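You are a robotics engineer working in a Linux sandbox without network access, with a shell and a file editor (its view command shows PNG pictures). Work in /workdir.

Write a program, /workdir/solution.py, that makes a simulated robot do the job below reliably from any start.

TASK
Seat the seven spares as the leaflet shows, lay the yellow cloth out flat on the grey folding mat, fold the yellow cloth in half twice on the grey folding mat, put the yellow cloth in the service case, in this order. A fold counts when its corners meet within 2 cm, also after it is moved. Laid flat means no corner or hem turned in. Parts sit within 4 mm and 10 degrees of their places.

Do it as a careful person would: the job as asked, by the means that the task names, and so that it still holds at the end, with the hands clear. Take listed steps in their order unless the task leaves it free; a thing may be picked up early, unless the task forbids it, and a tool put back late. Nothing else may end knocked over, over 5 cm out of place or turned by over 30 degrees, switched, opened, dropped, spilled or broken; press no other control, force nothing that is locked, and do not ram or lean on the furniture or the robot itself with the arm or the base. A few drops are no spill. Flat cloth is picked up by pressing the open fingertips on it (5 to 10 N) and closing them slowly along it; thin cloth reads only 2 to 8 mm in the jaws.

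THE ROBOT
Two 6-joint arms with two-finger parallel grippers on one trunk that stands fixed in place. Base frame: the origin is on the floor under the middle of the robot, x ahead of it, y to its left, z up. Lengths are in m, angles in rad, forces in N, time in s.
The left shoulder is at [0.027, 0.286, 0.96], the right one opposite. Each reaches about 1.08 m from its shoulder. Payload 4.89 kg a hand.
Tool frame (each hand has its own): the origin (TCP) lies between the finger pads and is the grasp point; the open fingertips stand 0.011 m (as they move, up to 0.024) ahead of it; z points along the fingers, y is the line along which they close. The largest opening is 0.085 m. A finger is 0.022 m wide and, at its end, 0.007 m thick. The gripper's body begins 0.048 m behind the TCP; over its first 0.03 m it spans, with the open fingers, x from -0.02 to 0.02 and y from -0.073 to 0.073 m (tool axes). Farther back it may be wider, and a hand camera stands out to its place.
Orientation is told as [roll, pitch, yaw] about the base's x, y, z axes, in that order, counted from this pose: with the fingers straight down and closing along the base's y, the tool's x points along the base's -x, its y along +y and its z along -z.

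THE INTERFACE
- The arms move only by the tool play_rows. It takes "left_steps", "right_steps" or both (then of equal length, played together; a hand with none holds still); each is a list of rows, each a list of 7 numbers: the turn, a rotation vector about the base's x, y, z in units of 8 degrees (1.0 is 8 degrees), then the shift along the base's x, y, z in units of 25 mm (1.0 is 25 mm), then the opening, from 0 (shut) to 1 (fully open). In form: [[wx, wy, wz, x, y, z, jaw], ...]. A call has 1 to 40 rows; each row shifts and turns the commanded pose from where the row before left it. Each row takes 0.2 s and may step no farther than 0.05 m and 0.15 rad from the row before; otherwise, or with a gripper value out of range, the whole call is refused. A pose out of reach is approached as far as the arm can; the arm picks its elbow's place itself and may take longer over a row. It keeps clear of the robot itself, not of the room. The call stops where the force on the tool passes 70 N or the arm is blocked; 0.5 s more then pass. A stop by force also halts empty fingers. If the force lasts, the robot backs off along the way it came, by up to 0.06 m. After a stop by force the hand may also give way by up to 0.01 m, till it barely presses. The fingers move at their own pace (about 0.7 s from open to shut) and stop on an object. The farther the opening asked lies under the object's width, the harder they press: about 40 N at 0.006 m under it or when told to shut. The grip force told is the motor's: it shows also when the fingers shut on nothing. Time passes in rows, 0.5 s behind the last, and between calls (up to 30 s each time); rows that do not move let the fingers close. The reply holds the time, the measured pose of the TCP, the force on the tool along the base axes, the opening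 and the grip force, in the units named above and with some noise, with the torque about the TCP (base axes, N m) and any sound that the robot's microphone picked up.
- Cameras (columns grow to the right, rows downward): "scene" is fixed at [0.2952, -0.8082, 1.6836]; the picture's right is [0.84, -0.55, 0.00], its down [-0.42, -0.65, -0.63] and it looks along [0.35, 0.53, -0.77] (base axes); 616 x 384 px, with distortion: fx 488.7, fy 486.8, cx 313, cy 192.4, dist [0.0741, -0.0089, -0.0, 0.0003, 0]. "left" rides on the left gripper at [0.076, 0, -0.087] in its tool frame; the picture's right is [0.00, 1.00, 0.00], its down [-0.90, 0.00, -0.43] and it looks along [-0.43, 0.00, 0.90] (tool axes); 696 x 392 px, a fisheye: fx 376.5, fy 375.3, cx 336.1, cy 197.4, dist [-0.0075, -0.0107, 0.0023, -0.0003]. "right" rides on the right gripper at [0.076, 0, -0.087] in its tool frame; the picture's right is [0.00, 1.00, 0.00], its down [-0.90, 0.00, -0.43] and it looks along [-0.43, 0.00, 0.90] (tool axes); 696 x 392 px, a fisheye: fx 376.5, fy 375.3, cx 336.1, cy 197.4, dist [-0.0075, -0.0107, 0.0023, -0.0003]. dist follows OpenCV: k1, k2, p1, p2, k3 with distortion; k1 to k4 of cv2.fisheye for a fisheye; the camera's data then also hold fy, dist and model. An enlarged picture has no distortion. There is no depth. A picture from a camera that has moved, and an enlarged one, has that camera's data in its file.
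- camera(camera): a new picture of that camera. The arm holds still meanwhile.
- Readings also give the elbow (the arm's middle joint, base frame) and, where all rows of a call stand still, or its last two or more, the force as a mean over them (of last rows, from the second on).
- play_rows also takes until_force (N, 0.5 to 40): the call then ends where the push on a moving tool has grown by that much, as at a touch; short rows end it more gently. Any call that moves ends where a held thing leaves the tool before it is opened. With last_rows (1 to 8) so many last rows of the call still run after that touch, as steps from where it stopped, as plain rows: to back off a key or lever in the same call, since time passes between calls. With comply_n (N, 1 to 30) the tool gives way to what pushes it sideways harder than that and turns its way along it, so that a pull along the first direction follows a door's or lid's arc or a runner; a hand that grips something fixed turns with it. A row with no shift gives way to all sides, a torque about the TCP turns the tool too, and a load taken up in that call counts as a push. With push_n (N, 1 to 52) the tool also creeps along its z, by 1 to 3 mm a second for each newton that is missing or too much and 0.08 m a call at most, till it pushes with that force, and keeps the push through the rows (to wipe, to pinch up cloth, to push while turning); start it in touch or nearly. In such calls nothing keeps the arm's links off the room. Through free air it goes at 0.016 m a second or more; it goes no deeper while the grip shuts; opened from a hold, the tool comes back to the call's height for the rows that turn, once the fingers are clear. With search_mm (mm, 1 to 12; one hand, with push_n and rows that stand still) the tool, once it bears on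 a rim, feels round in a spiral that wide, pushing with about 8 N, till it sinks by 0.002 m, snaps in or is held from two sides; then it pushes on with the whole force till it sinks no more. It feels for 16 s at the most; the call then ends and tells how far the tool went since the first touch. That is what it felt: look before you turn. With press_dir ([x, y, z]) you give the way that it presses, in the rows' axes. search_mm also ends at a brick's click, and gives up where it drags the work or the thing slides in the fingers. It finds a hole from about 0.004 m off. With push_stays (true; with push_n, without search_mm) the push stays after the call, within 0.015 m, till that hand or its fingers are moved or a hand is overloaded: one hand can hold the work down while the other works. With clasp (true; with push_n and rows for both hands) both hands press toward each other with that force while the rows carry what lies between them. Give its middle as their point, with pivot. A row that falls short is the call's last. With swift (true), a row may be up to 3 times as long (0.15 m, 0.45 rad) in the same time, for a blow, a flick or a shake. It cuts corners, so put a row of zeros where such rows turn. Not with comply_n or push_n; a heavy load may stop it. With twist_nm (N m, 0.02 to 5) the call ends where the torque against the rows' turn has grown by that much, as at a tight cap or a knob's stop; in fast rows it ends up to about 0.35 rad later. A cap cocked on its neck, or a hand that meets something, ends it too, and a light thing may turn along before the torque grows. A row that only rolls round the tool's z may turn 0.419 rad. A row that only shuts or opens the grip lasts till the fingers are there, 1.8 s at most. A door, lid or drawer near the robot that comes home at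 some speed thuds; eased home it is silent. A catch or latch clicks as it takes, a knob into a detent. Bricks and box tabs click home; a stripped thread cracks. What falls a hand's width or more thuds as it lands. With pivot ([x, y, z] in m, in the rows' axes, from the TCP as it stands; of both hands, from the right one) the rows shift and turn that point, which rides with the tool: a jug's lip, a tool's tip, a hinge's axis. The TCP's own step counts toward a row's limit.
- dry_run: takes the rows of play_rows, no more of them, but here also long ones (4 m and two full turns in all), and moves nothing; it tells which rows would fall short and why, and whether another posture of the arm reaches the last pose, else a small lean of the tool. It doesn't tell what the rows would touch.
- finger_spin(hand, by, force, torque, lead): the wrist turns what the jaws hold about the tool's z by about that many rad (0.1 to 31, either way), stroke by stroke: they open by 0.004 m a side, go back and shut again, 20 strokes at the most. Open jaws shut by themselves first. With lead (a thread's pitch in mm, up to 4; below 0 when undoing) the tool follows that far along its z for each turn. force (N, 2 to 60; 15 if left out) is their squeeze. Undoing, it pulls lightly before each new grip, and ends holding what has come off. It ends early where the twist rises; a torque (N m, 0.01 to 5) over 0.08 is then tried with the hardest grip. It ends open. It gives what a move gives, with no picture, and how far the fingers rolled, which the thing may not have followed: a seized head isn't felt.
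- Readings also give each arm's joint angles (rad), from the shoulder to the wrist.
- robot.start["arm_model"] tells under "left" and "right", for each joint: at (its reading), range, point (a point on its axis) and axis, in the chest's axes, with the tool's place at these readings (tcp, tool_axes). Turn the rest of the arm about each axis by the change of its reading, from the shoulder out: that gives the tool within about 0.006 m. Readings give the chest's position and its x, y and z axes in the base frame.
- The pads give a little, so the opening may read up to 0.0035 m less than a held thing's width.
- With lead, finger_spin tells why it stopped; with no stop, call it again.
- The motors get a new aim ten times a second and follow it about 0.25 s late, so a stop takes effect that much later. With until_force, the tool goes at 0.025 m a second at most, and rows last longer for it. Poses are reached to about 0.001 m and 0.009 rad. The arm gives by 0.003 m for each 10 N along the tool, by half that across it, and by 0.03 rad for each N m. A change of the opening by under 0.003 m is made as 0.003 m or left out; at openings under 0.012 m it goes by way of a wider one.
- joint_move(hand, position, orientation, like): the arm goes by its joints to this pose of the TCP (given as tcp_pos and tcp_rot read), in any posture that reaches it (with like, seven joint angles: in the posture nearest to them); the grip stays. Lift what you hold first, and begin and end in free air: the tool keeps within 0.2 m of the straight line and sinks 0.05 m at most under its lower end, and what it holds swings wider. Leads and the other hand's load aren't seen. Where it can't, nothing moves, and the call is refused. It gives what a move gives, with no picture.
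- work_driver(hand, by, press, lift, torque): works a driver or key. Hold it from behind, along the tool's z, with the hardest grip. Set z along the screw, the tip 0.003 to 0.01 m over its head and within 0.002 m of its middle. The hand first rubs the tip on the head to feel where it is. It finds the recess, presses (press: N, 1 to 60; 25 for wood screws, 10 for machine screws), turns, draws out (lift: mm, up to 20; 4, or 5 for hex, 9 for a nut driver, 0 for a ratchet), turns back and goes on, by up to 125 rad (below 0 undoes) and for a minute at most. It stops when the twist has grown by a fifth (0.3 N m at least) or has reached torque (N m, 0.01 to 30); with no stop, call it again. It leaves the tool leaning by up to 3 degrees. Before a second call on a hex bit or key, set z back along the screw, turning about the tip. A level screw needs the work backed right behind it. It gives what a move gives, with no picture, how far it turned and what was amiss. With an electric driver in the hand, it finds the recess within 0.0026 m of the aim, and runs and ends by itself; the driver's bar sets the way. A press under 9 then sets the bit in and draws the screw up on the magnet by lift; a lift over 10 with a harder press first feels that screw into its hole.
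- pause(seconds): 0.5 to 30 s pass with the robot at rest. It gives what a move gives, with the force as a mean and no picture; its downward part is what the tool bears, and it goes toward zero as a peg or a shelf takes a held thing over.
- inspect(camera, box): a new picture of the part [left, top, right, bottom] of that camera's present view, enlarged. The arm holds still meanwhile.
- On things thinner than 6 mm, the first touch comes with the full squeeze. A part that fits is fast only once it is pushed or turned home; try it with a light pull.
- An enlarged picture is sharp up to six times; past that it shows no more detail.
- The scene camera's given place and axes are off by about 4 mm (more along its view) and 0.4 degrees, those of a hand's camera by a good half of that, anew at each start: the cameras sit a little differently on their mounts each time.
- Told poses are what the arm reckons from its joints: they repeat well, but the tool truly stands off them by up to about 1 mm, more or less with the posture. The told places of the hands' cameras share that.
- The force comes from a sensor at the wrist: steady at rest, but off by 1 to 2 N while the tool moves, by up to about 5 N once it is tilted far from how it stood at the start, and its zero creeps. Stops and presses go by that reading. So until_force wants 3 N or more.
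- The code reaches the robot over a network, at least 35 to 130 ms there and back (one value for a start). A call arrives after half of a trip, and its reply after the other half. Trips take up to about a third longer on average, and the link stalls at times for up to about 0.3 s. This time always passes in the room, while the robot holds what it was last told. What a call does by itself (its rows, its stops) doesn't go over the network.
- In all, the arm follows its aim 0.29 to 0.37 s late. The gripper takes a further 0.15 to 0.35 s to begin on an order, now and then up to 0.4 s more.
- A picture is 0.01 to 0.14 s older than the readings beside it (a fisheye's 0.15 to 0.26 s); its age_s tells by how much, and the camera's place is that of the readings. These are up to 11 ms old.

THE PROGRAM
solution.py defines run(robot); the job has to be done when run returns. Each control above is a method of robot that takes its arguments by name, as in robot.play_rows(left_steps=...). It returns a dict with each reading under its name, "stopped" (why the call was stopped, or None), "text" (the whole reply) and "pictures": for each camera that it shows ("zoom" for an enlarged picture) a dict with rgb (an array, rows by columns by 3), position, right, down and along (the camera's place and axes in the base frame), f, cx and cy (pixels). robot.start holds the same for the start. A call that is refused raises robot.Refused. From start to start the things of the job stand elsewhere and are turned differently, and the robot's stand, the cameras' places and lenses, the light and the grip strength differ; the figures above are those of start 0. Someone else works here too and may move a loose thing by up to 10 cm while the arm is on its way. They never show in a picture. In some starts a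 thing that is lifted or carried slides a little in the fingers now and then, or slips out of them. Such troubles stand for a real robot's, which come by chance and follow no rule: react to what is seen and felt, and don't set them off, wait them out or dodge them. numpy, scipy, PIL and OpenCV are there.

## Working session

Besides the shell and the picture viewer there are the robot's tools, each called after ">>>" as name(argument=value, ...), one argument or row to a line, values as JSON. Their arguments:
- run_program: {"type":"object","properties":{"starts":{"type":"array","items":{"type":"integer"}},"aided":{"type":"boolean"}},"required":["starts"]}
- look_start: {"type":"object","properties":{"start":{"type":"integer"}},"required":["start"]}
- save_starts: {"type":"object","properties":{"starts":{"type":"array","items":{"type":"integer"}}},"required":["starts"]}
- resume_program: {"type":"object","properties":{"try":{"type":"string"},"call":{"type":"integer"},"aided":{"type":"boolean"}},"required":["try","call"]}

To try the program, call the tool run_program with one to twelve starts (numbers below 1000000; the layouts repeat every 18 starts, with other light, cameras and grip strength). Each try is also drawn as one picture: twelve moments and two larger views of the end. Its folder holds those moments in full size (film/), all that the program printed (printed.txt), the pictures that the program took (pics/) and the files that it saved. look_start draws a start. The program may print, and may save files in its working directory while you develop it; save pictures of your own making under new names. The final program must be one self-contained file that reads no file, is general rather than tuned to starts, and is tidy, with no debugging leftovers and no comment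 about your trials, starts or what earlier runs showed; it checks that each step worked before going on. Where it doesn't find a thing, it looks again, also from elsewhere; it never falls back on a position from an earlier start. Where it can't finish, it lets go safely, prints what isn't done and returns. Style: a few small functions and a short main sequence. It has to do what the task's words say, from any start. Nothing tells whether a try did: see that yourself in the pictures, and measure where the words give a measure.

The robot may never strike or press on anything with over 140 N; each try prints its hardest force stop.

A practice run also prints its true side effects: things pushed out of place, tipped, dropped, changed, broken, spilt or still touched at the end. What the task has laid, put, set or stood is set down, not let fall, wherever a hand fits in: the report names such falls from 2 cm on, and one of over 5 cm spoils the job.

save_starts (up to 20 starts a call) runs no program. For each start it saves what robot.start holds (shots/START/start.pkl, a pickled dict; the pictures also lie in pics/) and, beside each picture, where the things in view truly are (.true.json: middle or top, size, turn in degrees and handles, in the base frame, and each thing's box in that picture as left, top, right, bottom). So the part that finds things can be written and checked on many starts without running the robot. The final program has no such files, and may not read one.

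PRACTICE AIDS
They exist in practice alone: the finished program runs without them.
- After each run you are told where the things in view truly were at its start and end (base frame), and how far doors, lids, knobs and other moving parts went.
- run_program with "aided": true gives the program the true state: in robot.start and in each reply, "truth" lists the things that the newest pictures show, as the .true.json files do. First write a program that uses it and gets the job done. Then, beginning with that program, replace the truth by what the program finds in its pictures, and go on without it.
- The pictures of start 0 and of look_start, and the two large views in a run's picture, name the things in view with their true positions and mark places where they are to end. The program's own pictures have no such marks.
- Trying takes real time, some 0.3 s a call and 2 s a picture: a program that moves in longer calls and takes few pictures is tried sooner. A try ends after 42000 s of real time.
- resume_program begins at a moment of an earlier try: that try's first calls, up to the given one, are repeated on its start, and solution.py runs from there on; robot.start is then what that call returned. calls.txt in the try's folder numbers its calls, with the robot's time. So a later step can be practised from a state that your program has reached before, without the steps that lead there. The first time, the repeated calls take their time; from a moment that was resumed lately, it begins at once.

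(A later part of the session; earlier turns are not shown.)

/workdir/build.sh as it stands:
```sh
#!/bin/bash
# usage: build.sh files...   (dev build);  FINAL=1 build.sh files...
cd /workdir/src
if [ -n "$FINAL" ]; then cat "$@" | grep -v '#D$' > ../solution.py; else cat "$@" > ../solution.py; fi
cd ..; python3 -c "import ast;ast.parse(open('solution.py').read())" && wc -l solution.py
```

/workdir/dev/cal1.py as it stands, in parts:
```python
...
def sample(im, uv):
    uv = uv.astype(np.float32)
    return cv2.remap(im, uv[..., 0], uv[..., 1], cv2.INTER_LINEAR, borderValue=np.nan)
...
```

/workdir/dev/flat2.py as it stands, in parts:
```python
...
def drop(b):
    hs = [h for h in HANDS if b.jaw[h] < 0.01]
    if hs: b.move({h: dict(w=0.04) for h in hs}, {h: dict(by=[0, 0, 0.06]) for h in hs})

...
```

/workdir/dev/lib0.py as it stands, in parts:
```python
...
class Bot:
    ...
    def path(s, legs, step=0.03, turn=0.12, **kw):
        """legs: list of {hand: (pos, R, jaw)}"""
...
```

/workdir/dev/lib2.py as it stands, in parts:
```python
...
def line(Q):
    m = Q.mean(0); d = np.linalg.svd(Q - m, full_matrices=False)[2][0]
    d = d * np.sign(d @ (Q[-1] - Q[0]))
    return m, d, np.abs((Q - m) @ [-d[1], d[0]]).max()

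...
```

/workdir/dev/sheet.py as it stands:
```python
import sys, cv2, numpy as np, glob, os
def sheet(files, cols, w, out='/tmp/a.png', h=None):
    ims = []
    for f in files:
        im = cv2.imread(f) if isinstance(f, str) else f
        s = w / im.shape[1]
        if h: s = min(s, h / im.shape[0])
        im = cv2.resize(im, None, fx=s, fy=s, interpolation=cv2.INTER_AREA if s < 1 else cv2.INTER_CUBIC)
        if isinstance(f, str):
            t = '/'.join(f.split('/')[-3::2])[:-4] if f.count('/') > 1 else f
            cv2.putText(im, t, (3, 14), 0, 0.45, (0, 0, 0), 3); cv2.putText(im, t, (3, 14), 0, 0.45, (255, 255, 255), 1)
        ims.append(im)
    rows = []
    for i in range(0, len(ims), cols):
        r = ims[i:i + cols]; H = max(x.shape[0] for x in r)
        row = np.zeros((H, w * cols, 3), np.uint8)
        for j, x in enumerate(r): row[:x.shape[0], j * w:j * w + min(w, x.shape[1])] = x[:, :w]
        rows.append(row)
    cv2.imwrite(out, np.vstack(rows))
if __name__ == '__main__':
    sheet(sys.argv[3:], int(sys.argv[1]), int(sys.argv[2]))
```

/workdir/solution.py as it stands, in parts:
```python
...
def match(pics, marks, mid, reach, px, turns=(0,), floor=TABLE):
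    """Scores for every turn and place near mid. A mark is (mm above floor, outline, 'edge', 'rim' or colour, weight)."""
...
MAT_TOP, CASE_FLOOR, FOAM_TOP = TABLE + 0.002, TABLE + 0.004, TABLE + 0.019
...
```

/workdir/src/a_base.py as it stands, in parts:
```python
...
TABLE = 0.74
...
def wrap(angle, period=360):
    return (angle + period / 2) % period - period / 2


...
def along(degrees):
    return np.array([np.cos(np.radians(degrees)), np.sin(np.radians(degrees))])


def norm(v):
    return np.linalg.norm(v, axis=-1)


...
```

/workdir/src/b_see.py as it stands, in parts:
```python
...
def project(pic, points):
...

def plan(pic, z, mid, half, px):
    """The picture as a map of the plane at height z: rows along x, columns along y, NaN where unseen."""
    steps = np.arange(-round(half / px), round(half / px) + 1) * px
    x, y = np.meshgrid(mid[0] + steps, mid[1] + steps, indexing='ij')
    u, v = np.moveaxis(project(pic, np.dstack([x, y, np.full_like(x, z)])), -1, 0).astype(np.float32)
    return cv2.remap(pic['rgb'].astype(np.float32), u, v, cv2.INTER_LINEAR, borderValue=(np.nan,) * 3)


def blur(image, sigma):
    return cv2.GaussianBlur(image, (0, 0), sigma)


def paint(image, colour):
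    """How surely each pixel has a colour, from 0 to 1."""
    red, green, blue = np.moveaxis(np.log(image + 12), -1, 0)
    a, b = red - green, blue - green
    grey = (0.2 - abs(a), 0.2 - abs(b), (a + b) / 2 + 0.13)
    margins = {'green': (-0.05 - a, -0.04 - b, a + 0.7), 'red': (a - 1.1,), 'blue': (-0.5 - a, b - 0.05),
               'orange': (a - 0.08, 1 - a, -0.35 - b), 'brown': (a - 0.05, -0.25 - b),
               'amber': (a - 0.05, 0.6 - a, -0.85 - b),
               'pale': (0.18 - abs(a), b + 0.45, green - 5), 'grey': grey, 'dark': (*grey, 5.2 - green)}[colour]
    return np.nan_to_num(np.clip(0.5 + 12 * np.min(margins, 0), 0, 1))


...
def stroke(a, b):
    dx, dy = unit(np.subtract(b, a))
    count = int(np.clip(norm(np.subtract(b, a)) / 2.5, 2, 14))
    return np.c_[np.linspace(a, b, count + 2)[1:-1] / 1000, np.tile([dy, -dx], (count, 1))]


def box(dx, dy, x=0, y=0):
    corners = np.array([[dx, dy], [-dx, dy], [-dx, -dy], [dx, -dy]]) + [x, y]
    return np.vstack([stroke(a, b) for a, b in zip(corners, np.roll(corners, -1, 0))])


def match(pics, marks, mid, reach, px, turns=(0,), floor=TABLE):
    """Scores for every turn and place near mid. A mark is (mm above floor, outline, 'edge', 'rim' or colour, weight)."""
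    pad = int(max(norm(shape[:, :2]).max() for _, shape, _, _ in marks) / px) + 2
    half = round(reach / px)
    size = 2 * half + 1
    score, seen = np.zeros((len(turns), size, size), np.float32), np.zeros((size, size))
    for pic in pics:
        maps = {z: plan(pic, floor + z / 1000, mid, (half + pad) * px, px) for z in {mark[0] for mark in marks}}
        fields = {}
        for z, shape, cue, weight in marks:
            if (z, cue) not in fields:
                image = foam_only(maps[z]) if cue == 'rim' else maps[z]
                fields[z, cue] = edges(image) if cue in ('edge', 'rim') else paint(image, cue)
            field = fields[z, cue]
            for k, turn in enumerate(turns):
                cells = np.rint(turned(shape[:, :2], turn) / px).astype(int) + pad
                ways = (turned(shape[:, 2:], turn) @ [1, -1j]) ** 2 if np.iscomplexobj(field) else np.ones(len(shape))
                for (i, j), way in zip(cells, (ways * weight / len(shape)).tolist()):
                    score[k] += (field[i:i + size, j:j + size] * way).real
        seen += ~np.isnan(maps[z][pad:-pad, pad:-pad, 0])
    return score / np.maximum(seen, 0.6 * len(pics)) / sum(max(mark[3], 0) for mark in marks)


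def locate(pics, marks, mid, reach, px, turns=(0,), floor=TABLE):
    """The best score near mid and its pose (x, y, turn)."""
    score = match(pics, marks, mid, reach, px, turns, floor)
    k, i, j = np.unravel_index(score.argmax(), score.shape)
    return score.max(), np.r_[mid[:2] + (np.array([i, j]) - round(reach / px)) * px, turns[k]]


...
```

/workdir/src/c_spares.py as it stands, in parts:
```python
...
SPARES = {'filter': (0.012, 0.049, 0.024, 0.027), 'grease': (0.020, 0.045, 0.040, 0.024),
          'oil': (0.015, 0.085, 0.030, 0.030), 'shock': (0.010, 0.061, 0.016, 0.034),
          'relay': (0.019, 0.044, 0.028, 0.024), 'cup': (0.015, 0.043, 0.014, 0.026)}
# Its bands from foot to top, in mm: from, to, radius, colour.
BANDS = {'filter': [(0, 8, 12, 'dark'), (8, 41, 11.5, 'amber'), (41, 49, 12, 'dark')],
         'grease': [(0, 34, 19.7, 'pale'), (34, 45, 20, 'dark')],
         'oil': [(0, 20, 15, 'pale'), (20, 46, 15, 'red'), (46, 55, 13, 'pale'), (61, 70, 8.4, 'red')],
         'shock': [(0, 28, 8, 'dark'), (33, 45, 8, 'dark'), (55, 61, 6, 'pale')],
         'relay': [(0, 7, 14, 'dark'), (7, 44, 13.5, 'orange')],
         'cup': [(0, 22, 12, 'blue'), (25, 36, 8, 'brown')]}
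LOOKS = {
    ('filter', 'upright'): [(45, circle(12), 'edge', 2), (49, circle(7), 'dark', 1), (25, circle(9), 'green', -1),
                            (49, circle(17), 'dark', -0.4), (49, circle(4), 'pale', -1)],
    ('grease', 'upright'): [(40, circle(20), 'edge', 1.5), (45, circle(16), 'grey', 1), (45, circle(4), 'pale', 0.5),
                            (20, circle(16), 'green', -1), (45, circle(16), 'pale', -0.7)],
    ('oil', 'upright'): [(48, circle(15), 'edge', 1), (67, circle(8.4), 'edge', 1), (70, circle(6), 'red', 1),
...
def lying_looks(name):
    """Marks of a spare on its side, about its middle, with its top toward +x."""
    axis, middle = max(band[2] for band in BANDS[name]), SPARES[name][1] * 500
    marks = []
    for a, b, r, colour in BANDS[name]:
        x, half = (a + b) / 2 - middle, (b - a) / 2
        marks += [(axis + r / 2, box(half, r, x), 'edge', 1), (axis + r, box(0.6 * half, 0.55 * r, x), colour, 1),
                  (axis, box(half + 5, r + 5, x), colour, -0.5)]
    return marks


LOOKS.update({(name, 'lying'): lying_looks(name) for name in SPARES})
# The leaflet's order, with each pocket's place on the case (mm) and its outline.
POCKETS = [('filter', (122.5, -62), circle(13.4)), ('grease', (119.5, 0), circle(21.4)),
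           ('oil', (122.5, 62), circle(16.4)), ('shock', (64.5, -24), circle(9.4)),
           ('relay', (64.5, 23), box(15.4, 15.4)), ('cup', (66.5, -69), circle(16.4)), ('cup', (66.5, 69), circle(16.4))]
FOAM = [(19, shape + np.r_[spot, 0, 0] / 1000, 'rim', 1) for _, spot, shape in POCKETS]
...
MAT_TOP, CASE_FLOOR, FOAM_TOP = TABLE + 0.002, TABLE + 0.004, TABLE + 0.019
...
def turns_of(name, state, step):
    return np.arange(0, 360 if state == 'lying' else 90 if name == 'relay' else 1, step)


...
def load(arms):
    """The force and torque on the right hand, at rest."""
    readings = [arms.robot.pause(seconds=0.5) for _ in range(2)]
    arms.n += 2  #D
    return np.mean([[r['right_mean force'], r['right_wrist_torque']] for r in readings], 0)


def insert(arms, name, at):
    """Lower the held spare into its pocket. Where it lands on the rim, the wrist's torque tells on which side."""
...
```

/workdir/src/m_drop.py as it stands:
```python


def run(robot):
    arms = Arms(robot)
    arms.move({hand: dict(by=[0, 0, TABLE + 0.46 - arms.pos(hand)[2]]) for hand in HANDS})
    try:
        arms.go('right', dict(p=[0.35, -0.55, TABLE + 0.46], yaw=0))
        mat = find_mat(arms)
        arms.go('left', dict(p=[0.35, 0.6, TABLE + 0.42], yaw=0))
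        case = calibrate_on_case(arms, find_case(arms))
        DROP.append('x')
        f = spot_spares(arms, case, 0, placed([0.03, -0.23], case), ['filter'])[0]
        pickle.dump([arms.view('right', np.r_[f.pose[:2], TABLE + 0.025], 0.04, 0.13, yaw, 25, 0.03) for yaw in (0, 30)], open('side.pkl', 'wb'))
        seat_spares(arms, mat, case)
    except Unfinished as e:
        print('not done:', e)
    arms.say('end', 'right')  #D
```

View /tmp/a.png

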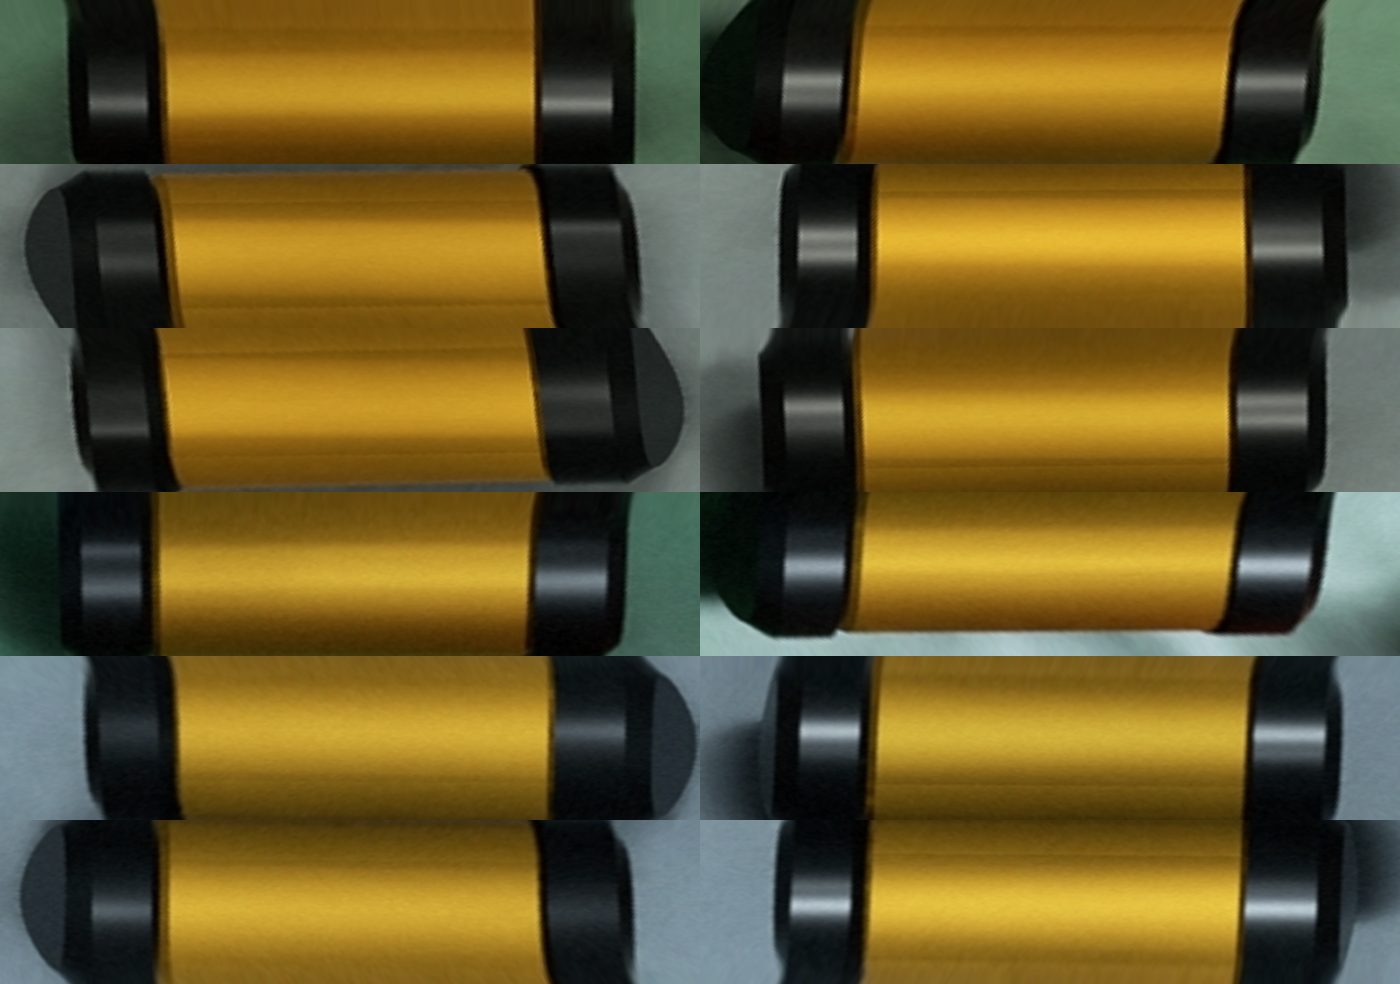

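```bash
cd /workdir; python3 - <<'E'
import pickle, glob, json
for f in sorted(glob.glob('runs/022_start13/ex_*.pkl'))[-1:] + sorted(glob.glob('runs/022_start1/fs_*.pkl')):
    D = pickle.load(open(f, 'rb')); tr = D[-1]
    l = [t for t in tr if 'leaf' in t['name']]
    if l: print(l); break
t = open('src/b_see.py').read()
a = t.index('def plan('); b = t.index('def blur(')
t = t[:a] + '''def sample(pic, places, z):
    """The colours at a grid of places (x, y) at height z, NaN where unseen."""
    u, v = np.moveaxis(project(pic, np.dstack([places, np.full(places.shape[:2], z)])), -1, 0).astype(np.float32)
    return cv2.remap(pic['rgb'].astype(np.float32), u, v, cv2.INTER_LINEAR, borderValue=(np.nan,) * 3)


def grid(mid, half, px):
    """Places px apart round mid: rows along x, columns along y."""
    n = round(half / px)
    return mid[:2] + np.dstack(np.mgrid[-n:n + 1, -n:n + 1]) * px


''' + t[b:]
t = t.replace("plan(pic, floor + z / 1000, mid, (half + pad) * px, px)", "sample(pic, grid(mid, (half + pad) * px, px), floor + z / 1000)")
t = t.replace("""'dark': (*grey, 5.2 - green)}[colour]""", """'dark': (*grey, 5.2 - green),
               'white': ((green - 5.1) / 12, 0.25 - abs(a)), 'black': ((4.5 - np.maximum(red, green)) / 18,)}[colour]""")
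open('src/b_see.py', 'w').write(t)
t = open('src/c_spares.py').read()
a = t.index("# Its bands from foot"); b = t.index("LOOKS = {")
t = t[:a] + '''# Its bands from foot to top, in mm: from, to, radius, colour.
BANDS = {'filter': [(0, 8, 12, 'black'), (8, 41, 11.5, 'amber'), (41, 49, 12, 'black')],
         'grease': [(0, 34, 19.7, 'white'), (34, 45, 20, 'black')],
         'oil': [(0, 20, 15, 'white'), (20, 46, 15, 'red'), (46, 55, 13, 'white'), (61, 70, 8.4, 'red')],
         'shock': [(0, 28, 8, 'black'), (33, 45, 8, 'black'), (55, 61, 6, 'white')],
         'relay': [(0, 7, 14, 'black'), (7, 44, 13.5, 'orange')],
         'cup': [(0, 22, 12, 'blue'), (25, 36, 8, 'brown')]}
''' + t[b:]
a = t.index("    for a, b, r, colour in BANDS[name]:"); b = t.index("LOOKS.update")
t = t[:a] + '''    for a, b, r, colour in BANDS[name]:
        a, b, top = a - middle, b - middle, axis + 0.95 * r
        sides = [np.vstack([stroke((a, y), (b, y)) for y in (-out, out)]) for out in (r, r + 5)]
        ends = np.vstack([stroke((x, -0.6 * r), (x, 0.6 * r)) for x in (a, b)])
        marks += [(top if name == 'relay' else axis, sides[0], 'edge', (b - a) / 25), (top, ends, 'edge', 0.7),
                  (top, box(0.35 * (b - a), 0.55 * r, (a + b) / 2), colour, 1), (axis, sides[1], colour, -0.4)]
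    return marks


''' + t[b:]
open('src/c_spares.py', 'w').write(t)
E
./build.sh a_base.py b_see.py c_spares.py m_drop.py; cat > dev/t6.py <<'E'
import sys, glob, time; sys.path.insert(0, '.'); sys.path.insert(0, 'dev')
from solution import *
from sheet import sheet
NM = {'oil bottle': 'oil', 'grease pot': 'grease', 'filter cartridge': 'filter', 'spare relay': 'relay', 'shock absorber': 'shock', 'suction cup': 'cup'}
items = []
for f in sorted(glob.glob('runs/020_*/drop.pkl')):
    D = pickle.load(open(f, 'rb'))
    items += [(f[9:16], t, pics) for t, pics in D['close']]
for f in 'runs/022_start26/ex_243.pkl runs/022_start26/ex_256.pkl runs/022_start26/ex_295.pkl runs/022_start26/ex_147.pkl runs/022_start13/ex_321.pkl runs/022_start13/ex_334.pkl runs/022_start13/ex_424.pkl runs/022_start13/ex_437.pkl runs/022_start13/ex_158.pkl'.split():
    pics, name, kind, pose, floor, truth = pickle.load(open(f, 'rb'))
    items.append((f[9:16], min([t for t in truth if NM.get(t['name']) == name], key=lambda t: norm(t['centre'][:2] - pose[:2])), pics))
ims = []
for tag, t, pics in sorted(items, key=lambda i: (i[1]['name'], i[1]['tilt'])):
    name = NM[t['name']]; c = np.array(t['centre'])
    if t['tilt'] < 20: continue
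    low = c[2] - (SPARES[name][1] / 2 if t['tilt'] > 160 else max(b[2] for b in BANDS[name]) / 1000)
    floor = FOAM_TOP if low > 0.752 else TABLE + 0.002; t0 = time.time()
    fits = sorted([(*locate(pics, marks, c + 0.004, 0.025, 0.001, turns_of(*kind, 10), floor), kind) for kind, marks in LOOKS.items()], key=lambda f: -f[0])
    s, p, kind = max([f for f in fits if f[2][0] == name], key=lambda f: f[0]); o = [f for f in fits if f[2] != kind][0]
    s2, _ = locate(pics, LOOKS[kind], c, 0.025, 0.001, p[2] + np.arange(50, 311, 10), floor)
    print(tag, '%-6s t%3d %s %.2f (other turn %.2f) err %s yaw %d | %s %s %.2f  %.0fs' % (name, t['tilt'], kind[1], s, s2, ((p[:2] - c[:2]) * 1000).round(), wrap(p[2] - t['yaw'], 90), *o[2], o[0], time.time() - t0))
E
python3 dev/t6.py
```

```text
[{'name': 'leaflet', 'centre': [1.125, -0.024, 0.873], 'size': [0.42, 0.193, 0.265], 'yaw': -77.0, 'tilt': 0, 'foot_top_z': [0.74, 1.005]}]
744 solution.py
start20 filter t 90 lying 0.73 (other turn 0.73) err [1. 0.] yaw 1 | grease lying 0.52  1s
start27 filter t 90 lying 0.72 (other turn 0.72) err [-1.  1.] yaw 0 | relay lying 0.50  1s
start32 filter t 90 lying 0.76 (other turn 0.76) err [0. 1.] yaw -4 | relay upright 0.49  1s
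start35 filter t 90 lying 0.62 (other turn 0.62) err [-1.  0.] yaw 5 | relay lying 0.47  1s
start26 filter t 90 lying 0.70 (other turn 0.70) err [-1. -1.] yaw 3 | relay lying 0.53  1s
start13 filter t 90 lying 0.86 (other turn 0.86) err [-1.  0.] yaw -1 | relay lying 0.55  1s
start20 grease t 52 lying 0.54 (other turn 0.51) err [-17.  -4.] yaw 22 | grease upright 0.52  1s
start35 grease t 89 lying 0.78 (other turn 0.63) err [-1.  0.] yaw -2 | grease inverted 0.52  1s
start26 grease t 89 lying 0.73 (other turn 0.56) err [0. 0.] yaw 3 | grease inverted 0.53  1s
start26 grease t 89 lying 0.76 (other turn 0.72) err [-1. -1.] yaw 3 | grease inverted 0.48  1s
start26 grease t 90 lying 0.67 (other turn 0.62) err [ 1. -1.] yaw -3 | grease inverted 0.50  1s
start27 grease t180 inverted 0.92 (other turn 0.92) err [-1.  1.] yaw 10 | grease upright 0.71  1s
start13 oil    t 89 lying 0.64 (other turn 0.46) err [-2. -2.] yaw 5 | grease upright 0.37  1s
start20 oil    t 90 lying 0.58 (other turn 0.41) err [-1. -2.] yaw 5 | cup lying 0.30  1s
start29 oil    t 90 lying 0.58 (other turn 0.41) err [-1.  0.] yaw -4 | shock upright 0.33  1s
start32 oil    t 90 lying 0.64 (other turn 0.43) err [0. 1.] yaw -2 | cup lying 0.31  1s
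start35 oil    t 90 lying 0.67 (other turn 0.40) err [0. 1.] yaw 1 | grease upright 0.36  1s
start13 oil    t 90 lying 0.73 (other turn 0.43) err [-1. -1.] yaw -1 | grease upright 0.34  1s
start27 oil    t 94 lying 0.58 (other turn 0.45) err [1. 1.] yaw -9 | grease upright 0.39  1s
start20 shock  t 85 lying 0.69 (other turn 0.41) err [0. 0.] yaw -7 | relay lying 0.33  1s
start29 shock  t 85 lying 0.62 (other turn 0.38) err [-1.  1.] yaw -23 | grease inverted 0.36  1s
start35 shock  t 85 lying 0.71 (other turn 0.38) err [0. 0.] yaw 5 | grease lying 0.41  1s
start13 shock  t 85 lying 0.65 (other turn 0.38) err [-2. -1.] yaw -22 | relay lying 0.28  1s
start13 shock  t 85 lying 0.77 (other turn 0.45) err [-1.  0.] yaw 0 | filter lying 0.33  1s
start32 shock  t 98 lying 0.63 (other turn 0.32) err [ 1. -1.] yaw -5 | relay lying 0.34  1s
start27 relay  t 90 lying 0.72 (other turn 0.58) err [0. 0.] yaw -40 | relay upright 0.44  1s
start32 relay  t 90 lying 0.74 (other turn 0.60) err [0. 1.] yaw -4 | relay upright 0.51  1s
start35 relay  t 90 lying 0.63 (other turn 0.49) err [-1.  1.] yaw -1 | relay upright 0.60  1s
start27 cup    t 51 lying 0.57 (other turn 0.40) err [5. 0.] yaw -19 | grease inverted 0.57  1s
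start32 cup    t 62 lying 0.55 (other turn 0.38) err [3. 2.] yaw -31 | cup upright 0.36  1s
start20 cup    t 93 lying 0.54 (other turn 0.45) err [-1.  0.] yaw 14 | relay upright 0.52  1s
start27 cup    t 93 lying 0.70 (other turn 0.38) err [-1.  2.] yaw -13 | relay lying 0.37  1s
start29 cup    t 93 lying 0.54 (other turn 0.44) err [0. 3.] yaw 7 | relay upright 0.32  1s
start29 cup    t 93 lying 0.45 (other turn 0.39) err [0. 1.] yaw -8 | relay lying 0.40  1s
start35 cup    t 93 lying 0.50 (other turn 0.47) err [-1.  1.] yaw -3 | relay lying 0.30  1s
start35 cup    t 93 lying 0.53 (other turn 0.47) err [-1. -2.] yaw 5 | relay lying 0.31  1s
start32 cup    t102 lying 0.62 (other turn 0.41) err [-2.  1.] yaw -1 | grease lying 0.40  1s
```

```bash
cd /workdir; python3 - <<'E'
t = open('src/b_see.py').read()
t = t.replace("((green - 5.1) / 12, 0.25 - abs(a))", "((green - 5.22) / 6, 0.25 - abs(a))")
open('src/b_see.py', 'w').write(t)
t = open('src/c_spares.py').read()
t = t.replace("[(0, 22, 12, 'blue'), (25, 36, 8, 'brown')]", "[(0, 22, 12, 'blue'), (24, 35, 7.5, 'brown'), (35, 43, 4.3, 'brown')]")
t = t.replace("(top, box(0.35 * (b - a), 0.55 * r, (a + b) / 2), colour, 1), (axis, sides[1], colour, -0.4)]", "(top, box(0.35 * (b - a), 0.55 * r, (a + b) / 2), colour, 1), (axis, sides[1], colour, -0.4),\n                  (top, box(0.35 * (b - a), 0.55 * r, (a + b) / 2), 'green', -0.4)]")
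open('src/c_spares.py', 'w').write(t)
E
./build.sh a_base.py b_see.py c_spares.py m_drop.py; python3 dev/t6.py | grep "grease t\|cup    t\|oil    t"; python3 - <<'E'
import sys, glob; sys.path.insert(0, '/workdir'); sys.path.insert(0, '/workdir/dev')
from solution import *
# leaflet from the right overview
for f in sorted(glob.glob('runs/015_*/views.pkl')):
    D = pickle.load(open(f, 'rb')); L = [t for k in D for t in D[k]['truth'] if t['name'] == 'leaflet'][0]
    mat = np.array([t for k in D for t in D[k]['truth'] if t['name'] == 'grey folding mat'][0]['top'])[:2]; c = mat + [-0.018, -0.293]
    M = [(0, stroke((0, -210), (0, 210)), 'edge', 1), (0, stroke((-12, -200), (-12, 200)), 'pale', -0.7), (0, stroke((-12, -200), (-12, 200)), 'green', 0.5),
         (10, stroke((4, -205), (4, 205)), 'pale', 1), (30, stroke((11, -240), (11, -222)), 'pale', -0.3), (30, stroke((11, 222), (11, 240)), 'pale', -0.3)]
    s, p = locate([D['over_right']['pic']], M, c + [0.25, 0.05], 0.2, 0.003, range(-24, 25, 2))
    print('%.2f' % s, p, 'true base', np.array(L['centre'][:2]) - 0.0965 * along(L['yaw'] + 90), L['yaw'] + 90, c)
E
```

```text
745 solution.py
start20 grease t 52 lying 0.55 (other turn 0.49) err [-17.  -4.] yaw 22 | grease upright 0.52  1s
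start35 grease t 89 lying 0.79 (other turn 0.58) err [-1.  0.] yaw -2 | grease inverted 0.52  1s
start26 grease t 89 lying 0.74 (other turn 0.58) err [0. 0.] yaw 3 | grease inverted 0.53  1s
start26 grease t 89 lying 0.78 (other turn 0.74) err [-1. -1.] yaw 3 | grease inverted 0.48  1s
start26 grease t 90 lying 0.67 (other turn 0.63) err [ 1. -1.] yaw -3 | grease inverted 0.50  1s
start27 grease t180 inverted 0.92 (other turn 0.92) err [-1.  1.] yaw 10 | grease upright 0.71  1s
start13 oil    t 89 lying 0.65 (other turn 0.46) err [-2. -2.] yaw 5 | grease upright 0.37  1s
start20 oil    t 90 lying 0.60 (other turn 0.42) err [-1. -2.] yaw 5 | cup lying 0.30  1s
start29 oil    t 90 lying 0.60 (other turn 0.41) err [-1.  0.] yaw -4 | shock upright 0.33  1s
start32 oil    t 90 lying 0.67 (other turn 0.44) err [0. 1.] yaw -2 | cup lying 0.37  1s
start35 oil    t 90 lying 0.70 (other turn 0.42) err [0. 1.] yaw 1 | grease upright 0.36  1s
start13 oil    t 90 lying 0.75 (other turn 0.44) err [-1. -1.] yaw -1 | grease upright 0.34  1s
start27 oil    t 94 lying 0.59 (other turn 0.45) err [1. 1.] yaw -9 | grease upright 0.39  1s
start27 cup    t 51 lying 0.53 (other turn 0.40) err [ 2. -2.] yaw -19 | grease inverted 0.57  1s
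start32 cup    t 62 lying 0.54 (other turn 0.37) err [2. 0.] yaw -31 | cup upright 0.36  1s
start20 cup    t 93 lying 0.47 (other turn 0.41) err [-2. -2.] yaw 14 | relay upright 0.52  1s
start27 cup    t 93 lying 0.61 (other turn 0.28) err [-1.  3.] yaw -13 | relay lying 0.32  1s
start29 cup    t 93 lying 0.50 (other turn 0.42) err [0. 5.] yaw 17 | relay upright 0.32  1s
start29 cup    t 93 lying 0.48 (other turn 0.37) err [-1.  1.] yaw 2 | relay lying 0.40  1s
start35 cup    t 93 lying 0.45 (other turn 0.42) err [-5.  1.] yaw 17 | relay upright 0.30  1s
start35 cup    t 93 lying 0.52 (other turn 0.41) err [-2. -2.] yaw 5 | relay upright 0.30  1s
start32 cup    t102 lying 0.54 (other turn 0.39) err [-2.  1.] yaw -1 | grease lying 0.40  1s
0.90 [ 1.014 -0.187 -8.   ] true base [ 1.0134 -0.1766] -8.0 [ 0.77 -0.15]
0.92 [ 0.875 -0.311 -6.   ] true base [ 0.871  -0.3289] -6.0 [ 0.67 -0.25]
0.81 [ 0.953 -0.089  2.   ] true base [ 0.9466 -0.0554] 2.0 [ 0.67 -0.1 ]
0.91 [ 0.708 -0.193  0.   ] true base [ 0.7135 -0.1573] -1.0 [ 0.47 -0.15]
0.98 [ 0.906 -0.196  0.   ] true base [ 0.9005 -0.1713] -1.0 [ 0.62 -0.15]
1.05 [ 0.973 -0.307 10.   ] true base [ 0.976  -0.3138] 10.0 [ 0.72 -0.3 ]
1.02 [  0.976  -0.355 -10.   ] true base [ 0.97   -0.3672] -10.0 [ 0.72 -0.3 ]
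```

```bash
cd /workdir; python3 - <<'E'
import sys, glob; sys.path.insert(0, '/workdir'); sys.path.insert(0, '/workdir/dev')
from solution import *
from sheet import sheet
ims = []
for f in sorted(glob.glob('runs/020_*/drop.pkl')):
    for t, pics in pickle.load(open(f, 'rb'))['close']:
        if 'cup' in t['name'] and 80 < t['tilt'] < 110 and len(ims) < 8:
            c = np.array(t['centre'])
            for p in pics:
                im = np.nan_to_num(sample(p, grid(c, 0.04, 0.0002), c[2] + 0.003))[..., ::-1].astype(np.uint8).copy()
                for k in range(0, 401, 50): cv2.line(im, (k, 0), (k, 8), (255, 255, 255), 1); cv2.line(im, (0, k), (8, k), (255, 255, 255), 1)
                ims.append(im)
sheet(ims, 4, 400)
E
```

```text
(no output)
```

View /tmp/a.png

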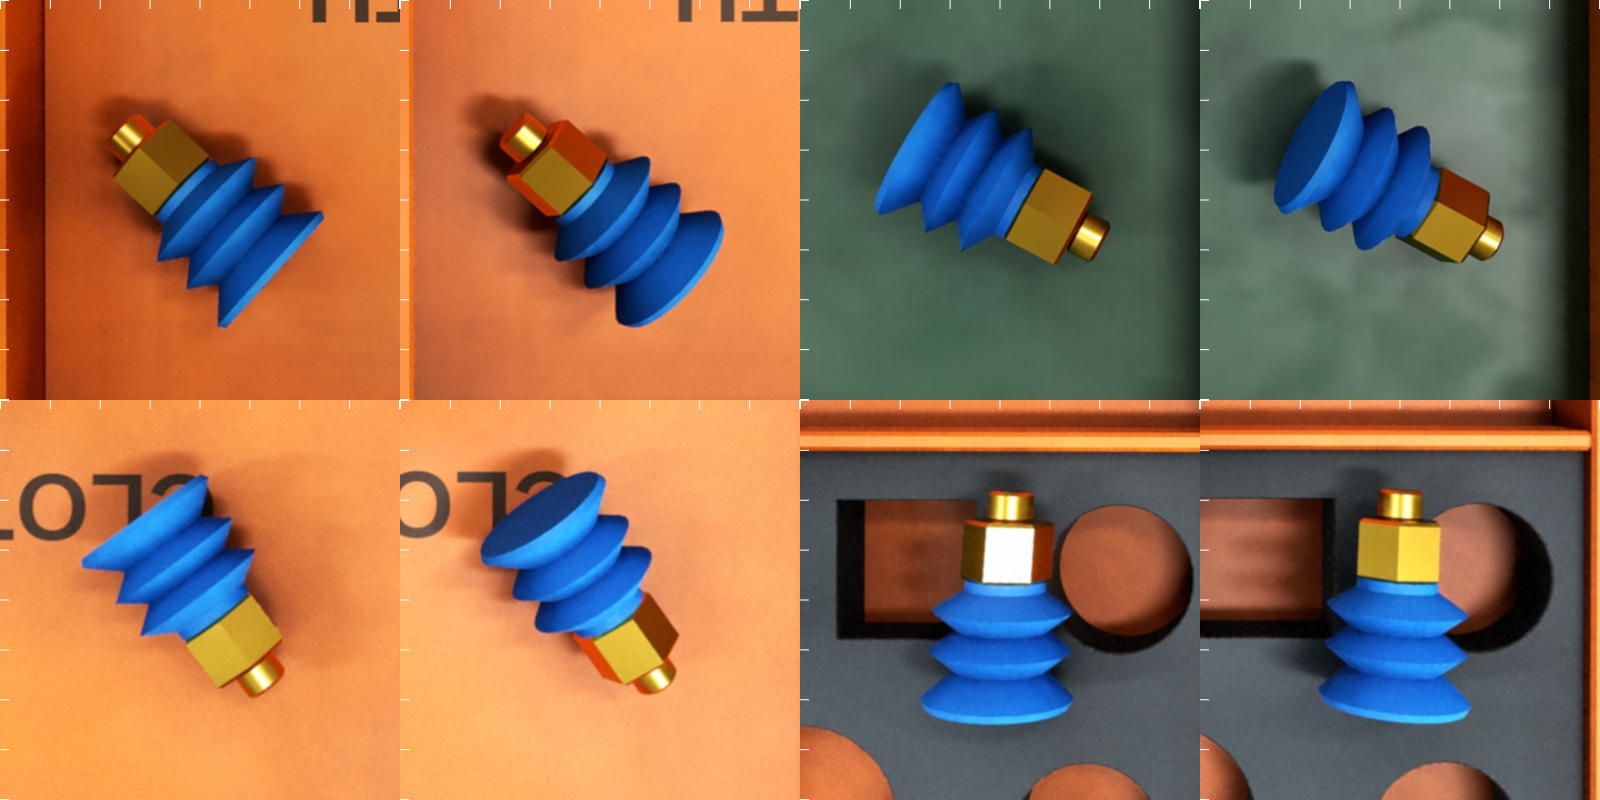

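```bash
cd /workdir; python3 - <<'E'
t = open('src/c_spares.py').read()
t = t.replace("[(0, 22, 12, 'blue'), (24, 35, 7.5, 'brown'), (35, 43, 4.3, 'brown')]", "[(0, 26, 13.5, 'blue'), (26, 38, 8.3, 'brown')]")
t = t.replace("""(axis, sides[1], colour, -0.4),
                  (top, box(0.35 * (b - a), 0.55 * r, (a + b) / 2), 'green', -0.4)]""", """(axis, sides[1], colour, -0.4)]""")
t = t.replace("""LOOKS.update({(name, 'lying'): lying_looks(name) for name in SPARES})
""", """LOOKS.update({(name, 'lying'): lying_looks(name) for name in SPARES})
LOOKS['cup', 'lying'][0] = (14, stroke((-19, -14), (-19, 14)), 'blue', 1)
LOOKS['cup', 'lying'] += [(14, box(17, 18, -8), 'blue', -1)]
LOOKS['grease', 'lying'] += [(38, box(3, 14, 17), 'white', -1), (38, box(14, 12, -6), 'white', 1)]
""")
open('src/c_spares.py', 'w').write(t)
E
./build.sh a_base.py b_see.py c_spares.py m_drop.py; python3 dev/t6.py | grep "grease t\|cup    t"
```

```text
747 solution.py
start20 grease t 52 lying 0.58 (other turn 0.54) err [-17.  -4.] yaw 22 | grease upright 0.52  1s
start35 grease t 89 lying 0.83 (other turn 0.70) err [-1.  0.] yaw -2 | grease inverted 0.52  1s
start26 grease t 89 lying 0.78 (other turn 0.61) err [0. 0.] yaw 3 | grease inverted 0.53  1s
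start26 grease t 89 lying 0.80 (other turn 0.78) err [-1. -1.] yaw 3 | grease inverted 0.48  1s
start26 grease t 90 lying 0.73 (other turn 0.70) err [ 1. -1.] yaw -3 | grease inverted 0.50  1s
start27 grease t180 inverted 0.92 (other turn 0.92) err [-1.  1.] yaw 10 | grease upright 0.71  1s
start27 cup    t 51 lying 0.60 (other turn 0.52) err [3. 1.] yaw -29 | grease inverted 0.57  1s
start32 cup    t 62 lying 0.77 (other turn 0.51) err [2. 3.] yaw -21 | cup upright 0.36  1s
start20 cup    t 93 lying 0.75 (other turn 0.55) err [0. 0.] yaw 14 | relay upright 0.52  1s
start27 cup    t 93 lying 0.81 (other turn 0.48) err [-1.  2.] yaw -13 | relay lying 0.37  1s
start29 cup    t 93 lying 0.68 (other turn 0.54) err [0. 1.] yaw 7 | relay upright 0.32  1s
start29 cup    t 93 lying 0.65 (other turn 0.51) err [1. 1.] yaw 2 | relay lying 0.40  1s
start35 cup    t 93 lying 0.72 (other turn 0.59) err [-2. -1.] yaw 7 | relay lying 0.30  1s
start35 cup    t 93 lying 0.72 (other turn 0.59) err [1. 1.] yaw 5 | relay lying 0.31  1s
start32 cup    t102 lying 0.72 (other turn 0.51) err [0. 0.] yaw 9 | shock lying 0.38  1s
```

```bash
cd /workdir; python3 - <<'E'
import sys; sys.path.insert(0, '/workdir')
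from solution import *
pics, name, kind, pose, floor, truth = pickle.load(open('runs/022_start26/ex_256.pkl', 'rb'))
c = np.array([t for t in truth if 'grease' in t['name']][0]['centre'])
M = LOOKS['grease', 'lying']
r = [(round(float(s), 2), p) for s, p in (locate(pics, M, c, 0.02, 0.001, (t,), MAT_TOP) for t in range(0, 360, 10))]
print([x[0] for x in r])
for s, p in r[29], r[28], r[2], r[1], r[11]:
    print(s, (p[:2] - c[:2]) * 1000, p[2], [(m[2], round(float(match(pics, [(*m[:3], 1)], p, 0, 0.001, (p[2],), MAT_TOP)[0, 0, 0]), 2)) for m in M])
E
```

```text
[0.41, 0.46, 0.48, 0.45, 0.37, 0.32, 0.31, 0.32, 0.36, 0.43, 0.57, 0.61, 0.47, 0.38, 0.34, 0.31, 0.33, 0.37, 0.46, 0.51, 0.52, 0.48, 0.44, 0.41, 0.4, 0.41, 0.47, 0.55, 0.72, 0.78, 0.59, 0.46, 0.37, 0.33, 0.32, 0.34]
0.78 [0. 0.] 290.0 [('edge', 0.74), ('edge', 1.03), ('white', 1.0), ('white', 0.03), ('edge', 0.29), ('edge', 0.79), ('black', 0.64), ('black', 0.4), ('white', 0.04), ('white', 1.0)]
0.72 [-1.  0.] 280.0 [('edge', 0.68), ('edge', 0.85), ('white', 1.0), ('white', 0.03), ('edge', -0.07), ('edge', 0.85), ('black', 0.63), ('black', 0.42), ('white', 0.05), ('white', 1.0)]
0.48 [1. 7.] 20.0 [('edge', 0.29), ('edge', 0.52), ('white', 1.0), ('white', 0.15), ('edge', -0.03), ('edge', 0.44), ('black', 0.18), ('black', 0.26), ('white', 0.08), ('white', 1.0)]
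0.46 [1. 6.] 10.0 [('edge', 0.27), ('edge', 0.52), ('white', 1.0), ('white', 0.04), ('edge', -0.06), ('edge', 0.42), ('black', 0.17), ('black', 0.4), ('white', 0.1), ('white', 1.0)]
0.61 [-4. 11.] 110.0 [('edge', 0.75), ('edge', 0.9), ('white', 1.0), ('white', 0.03), ('edge', -0.02), ('edge', 0.39), ('black', 0.14), ('black', 0.14), ('white', 0.23), ('white', 1.0)]
```

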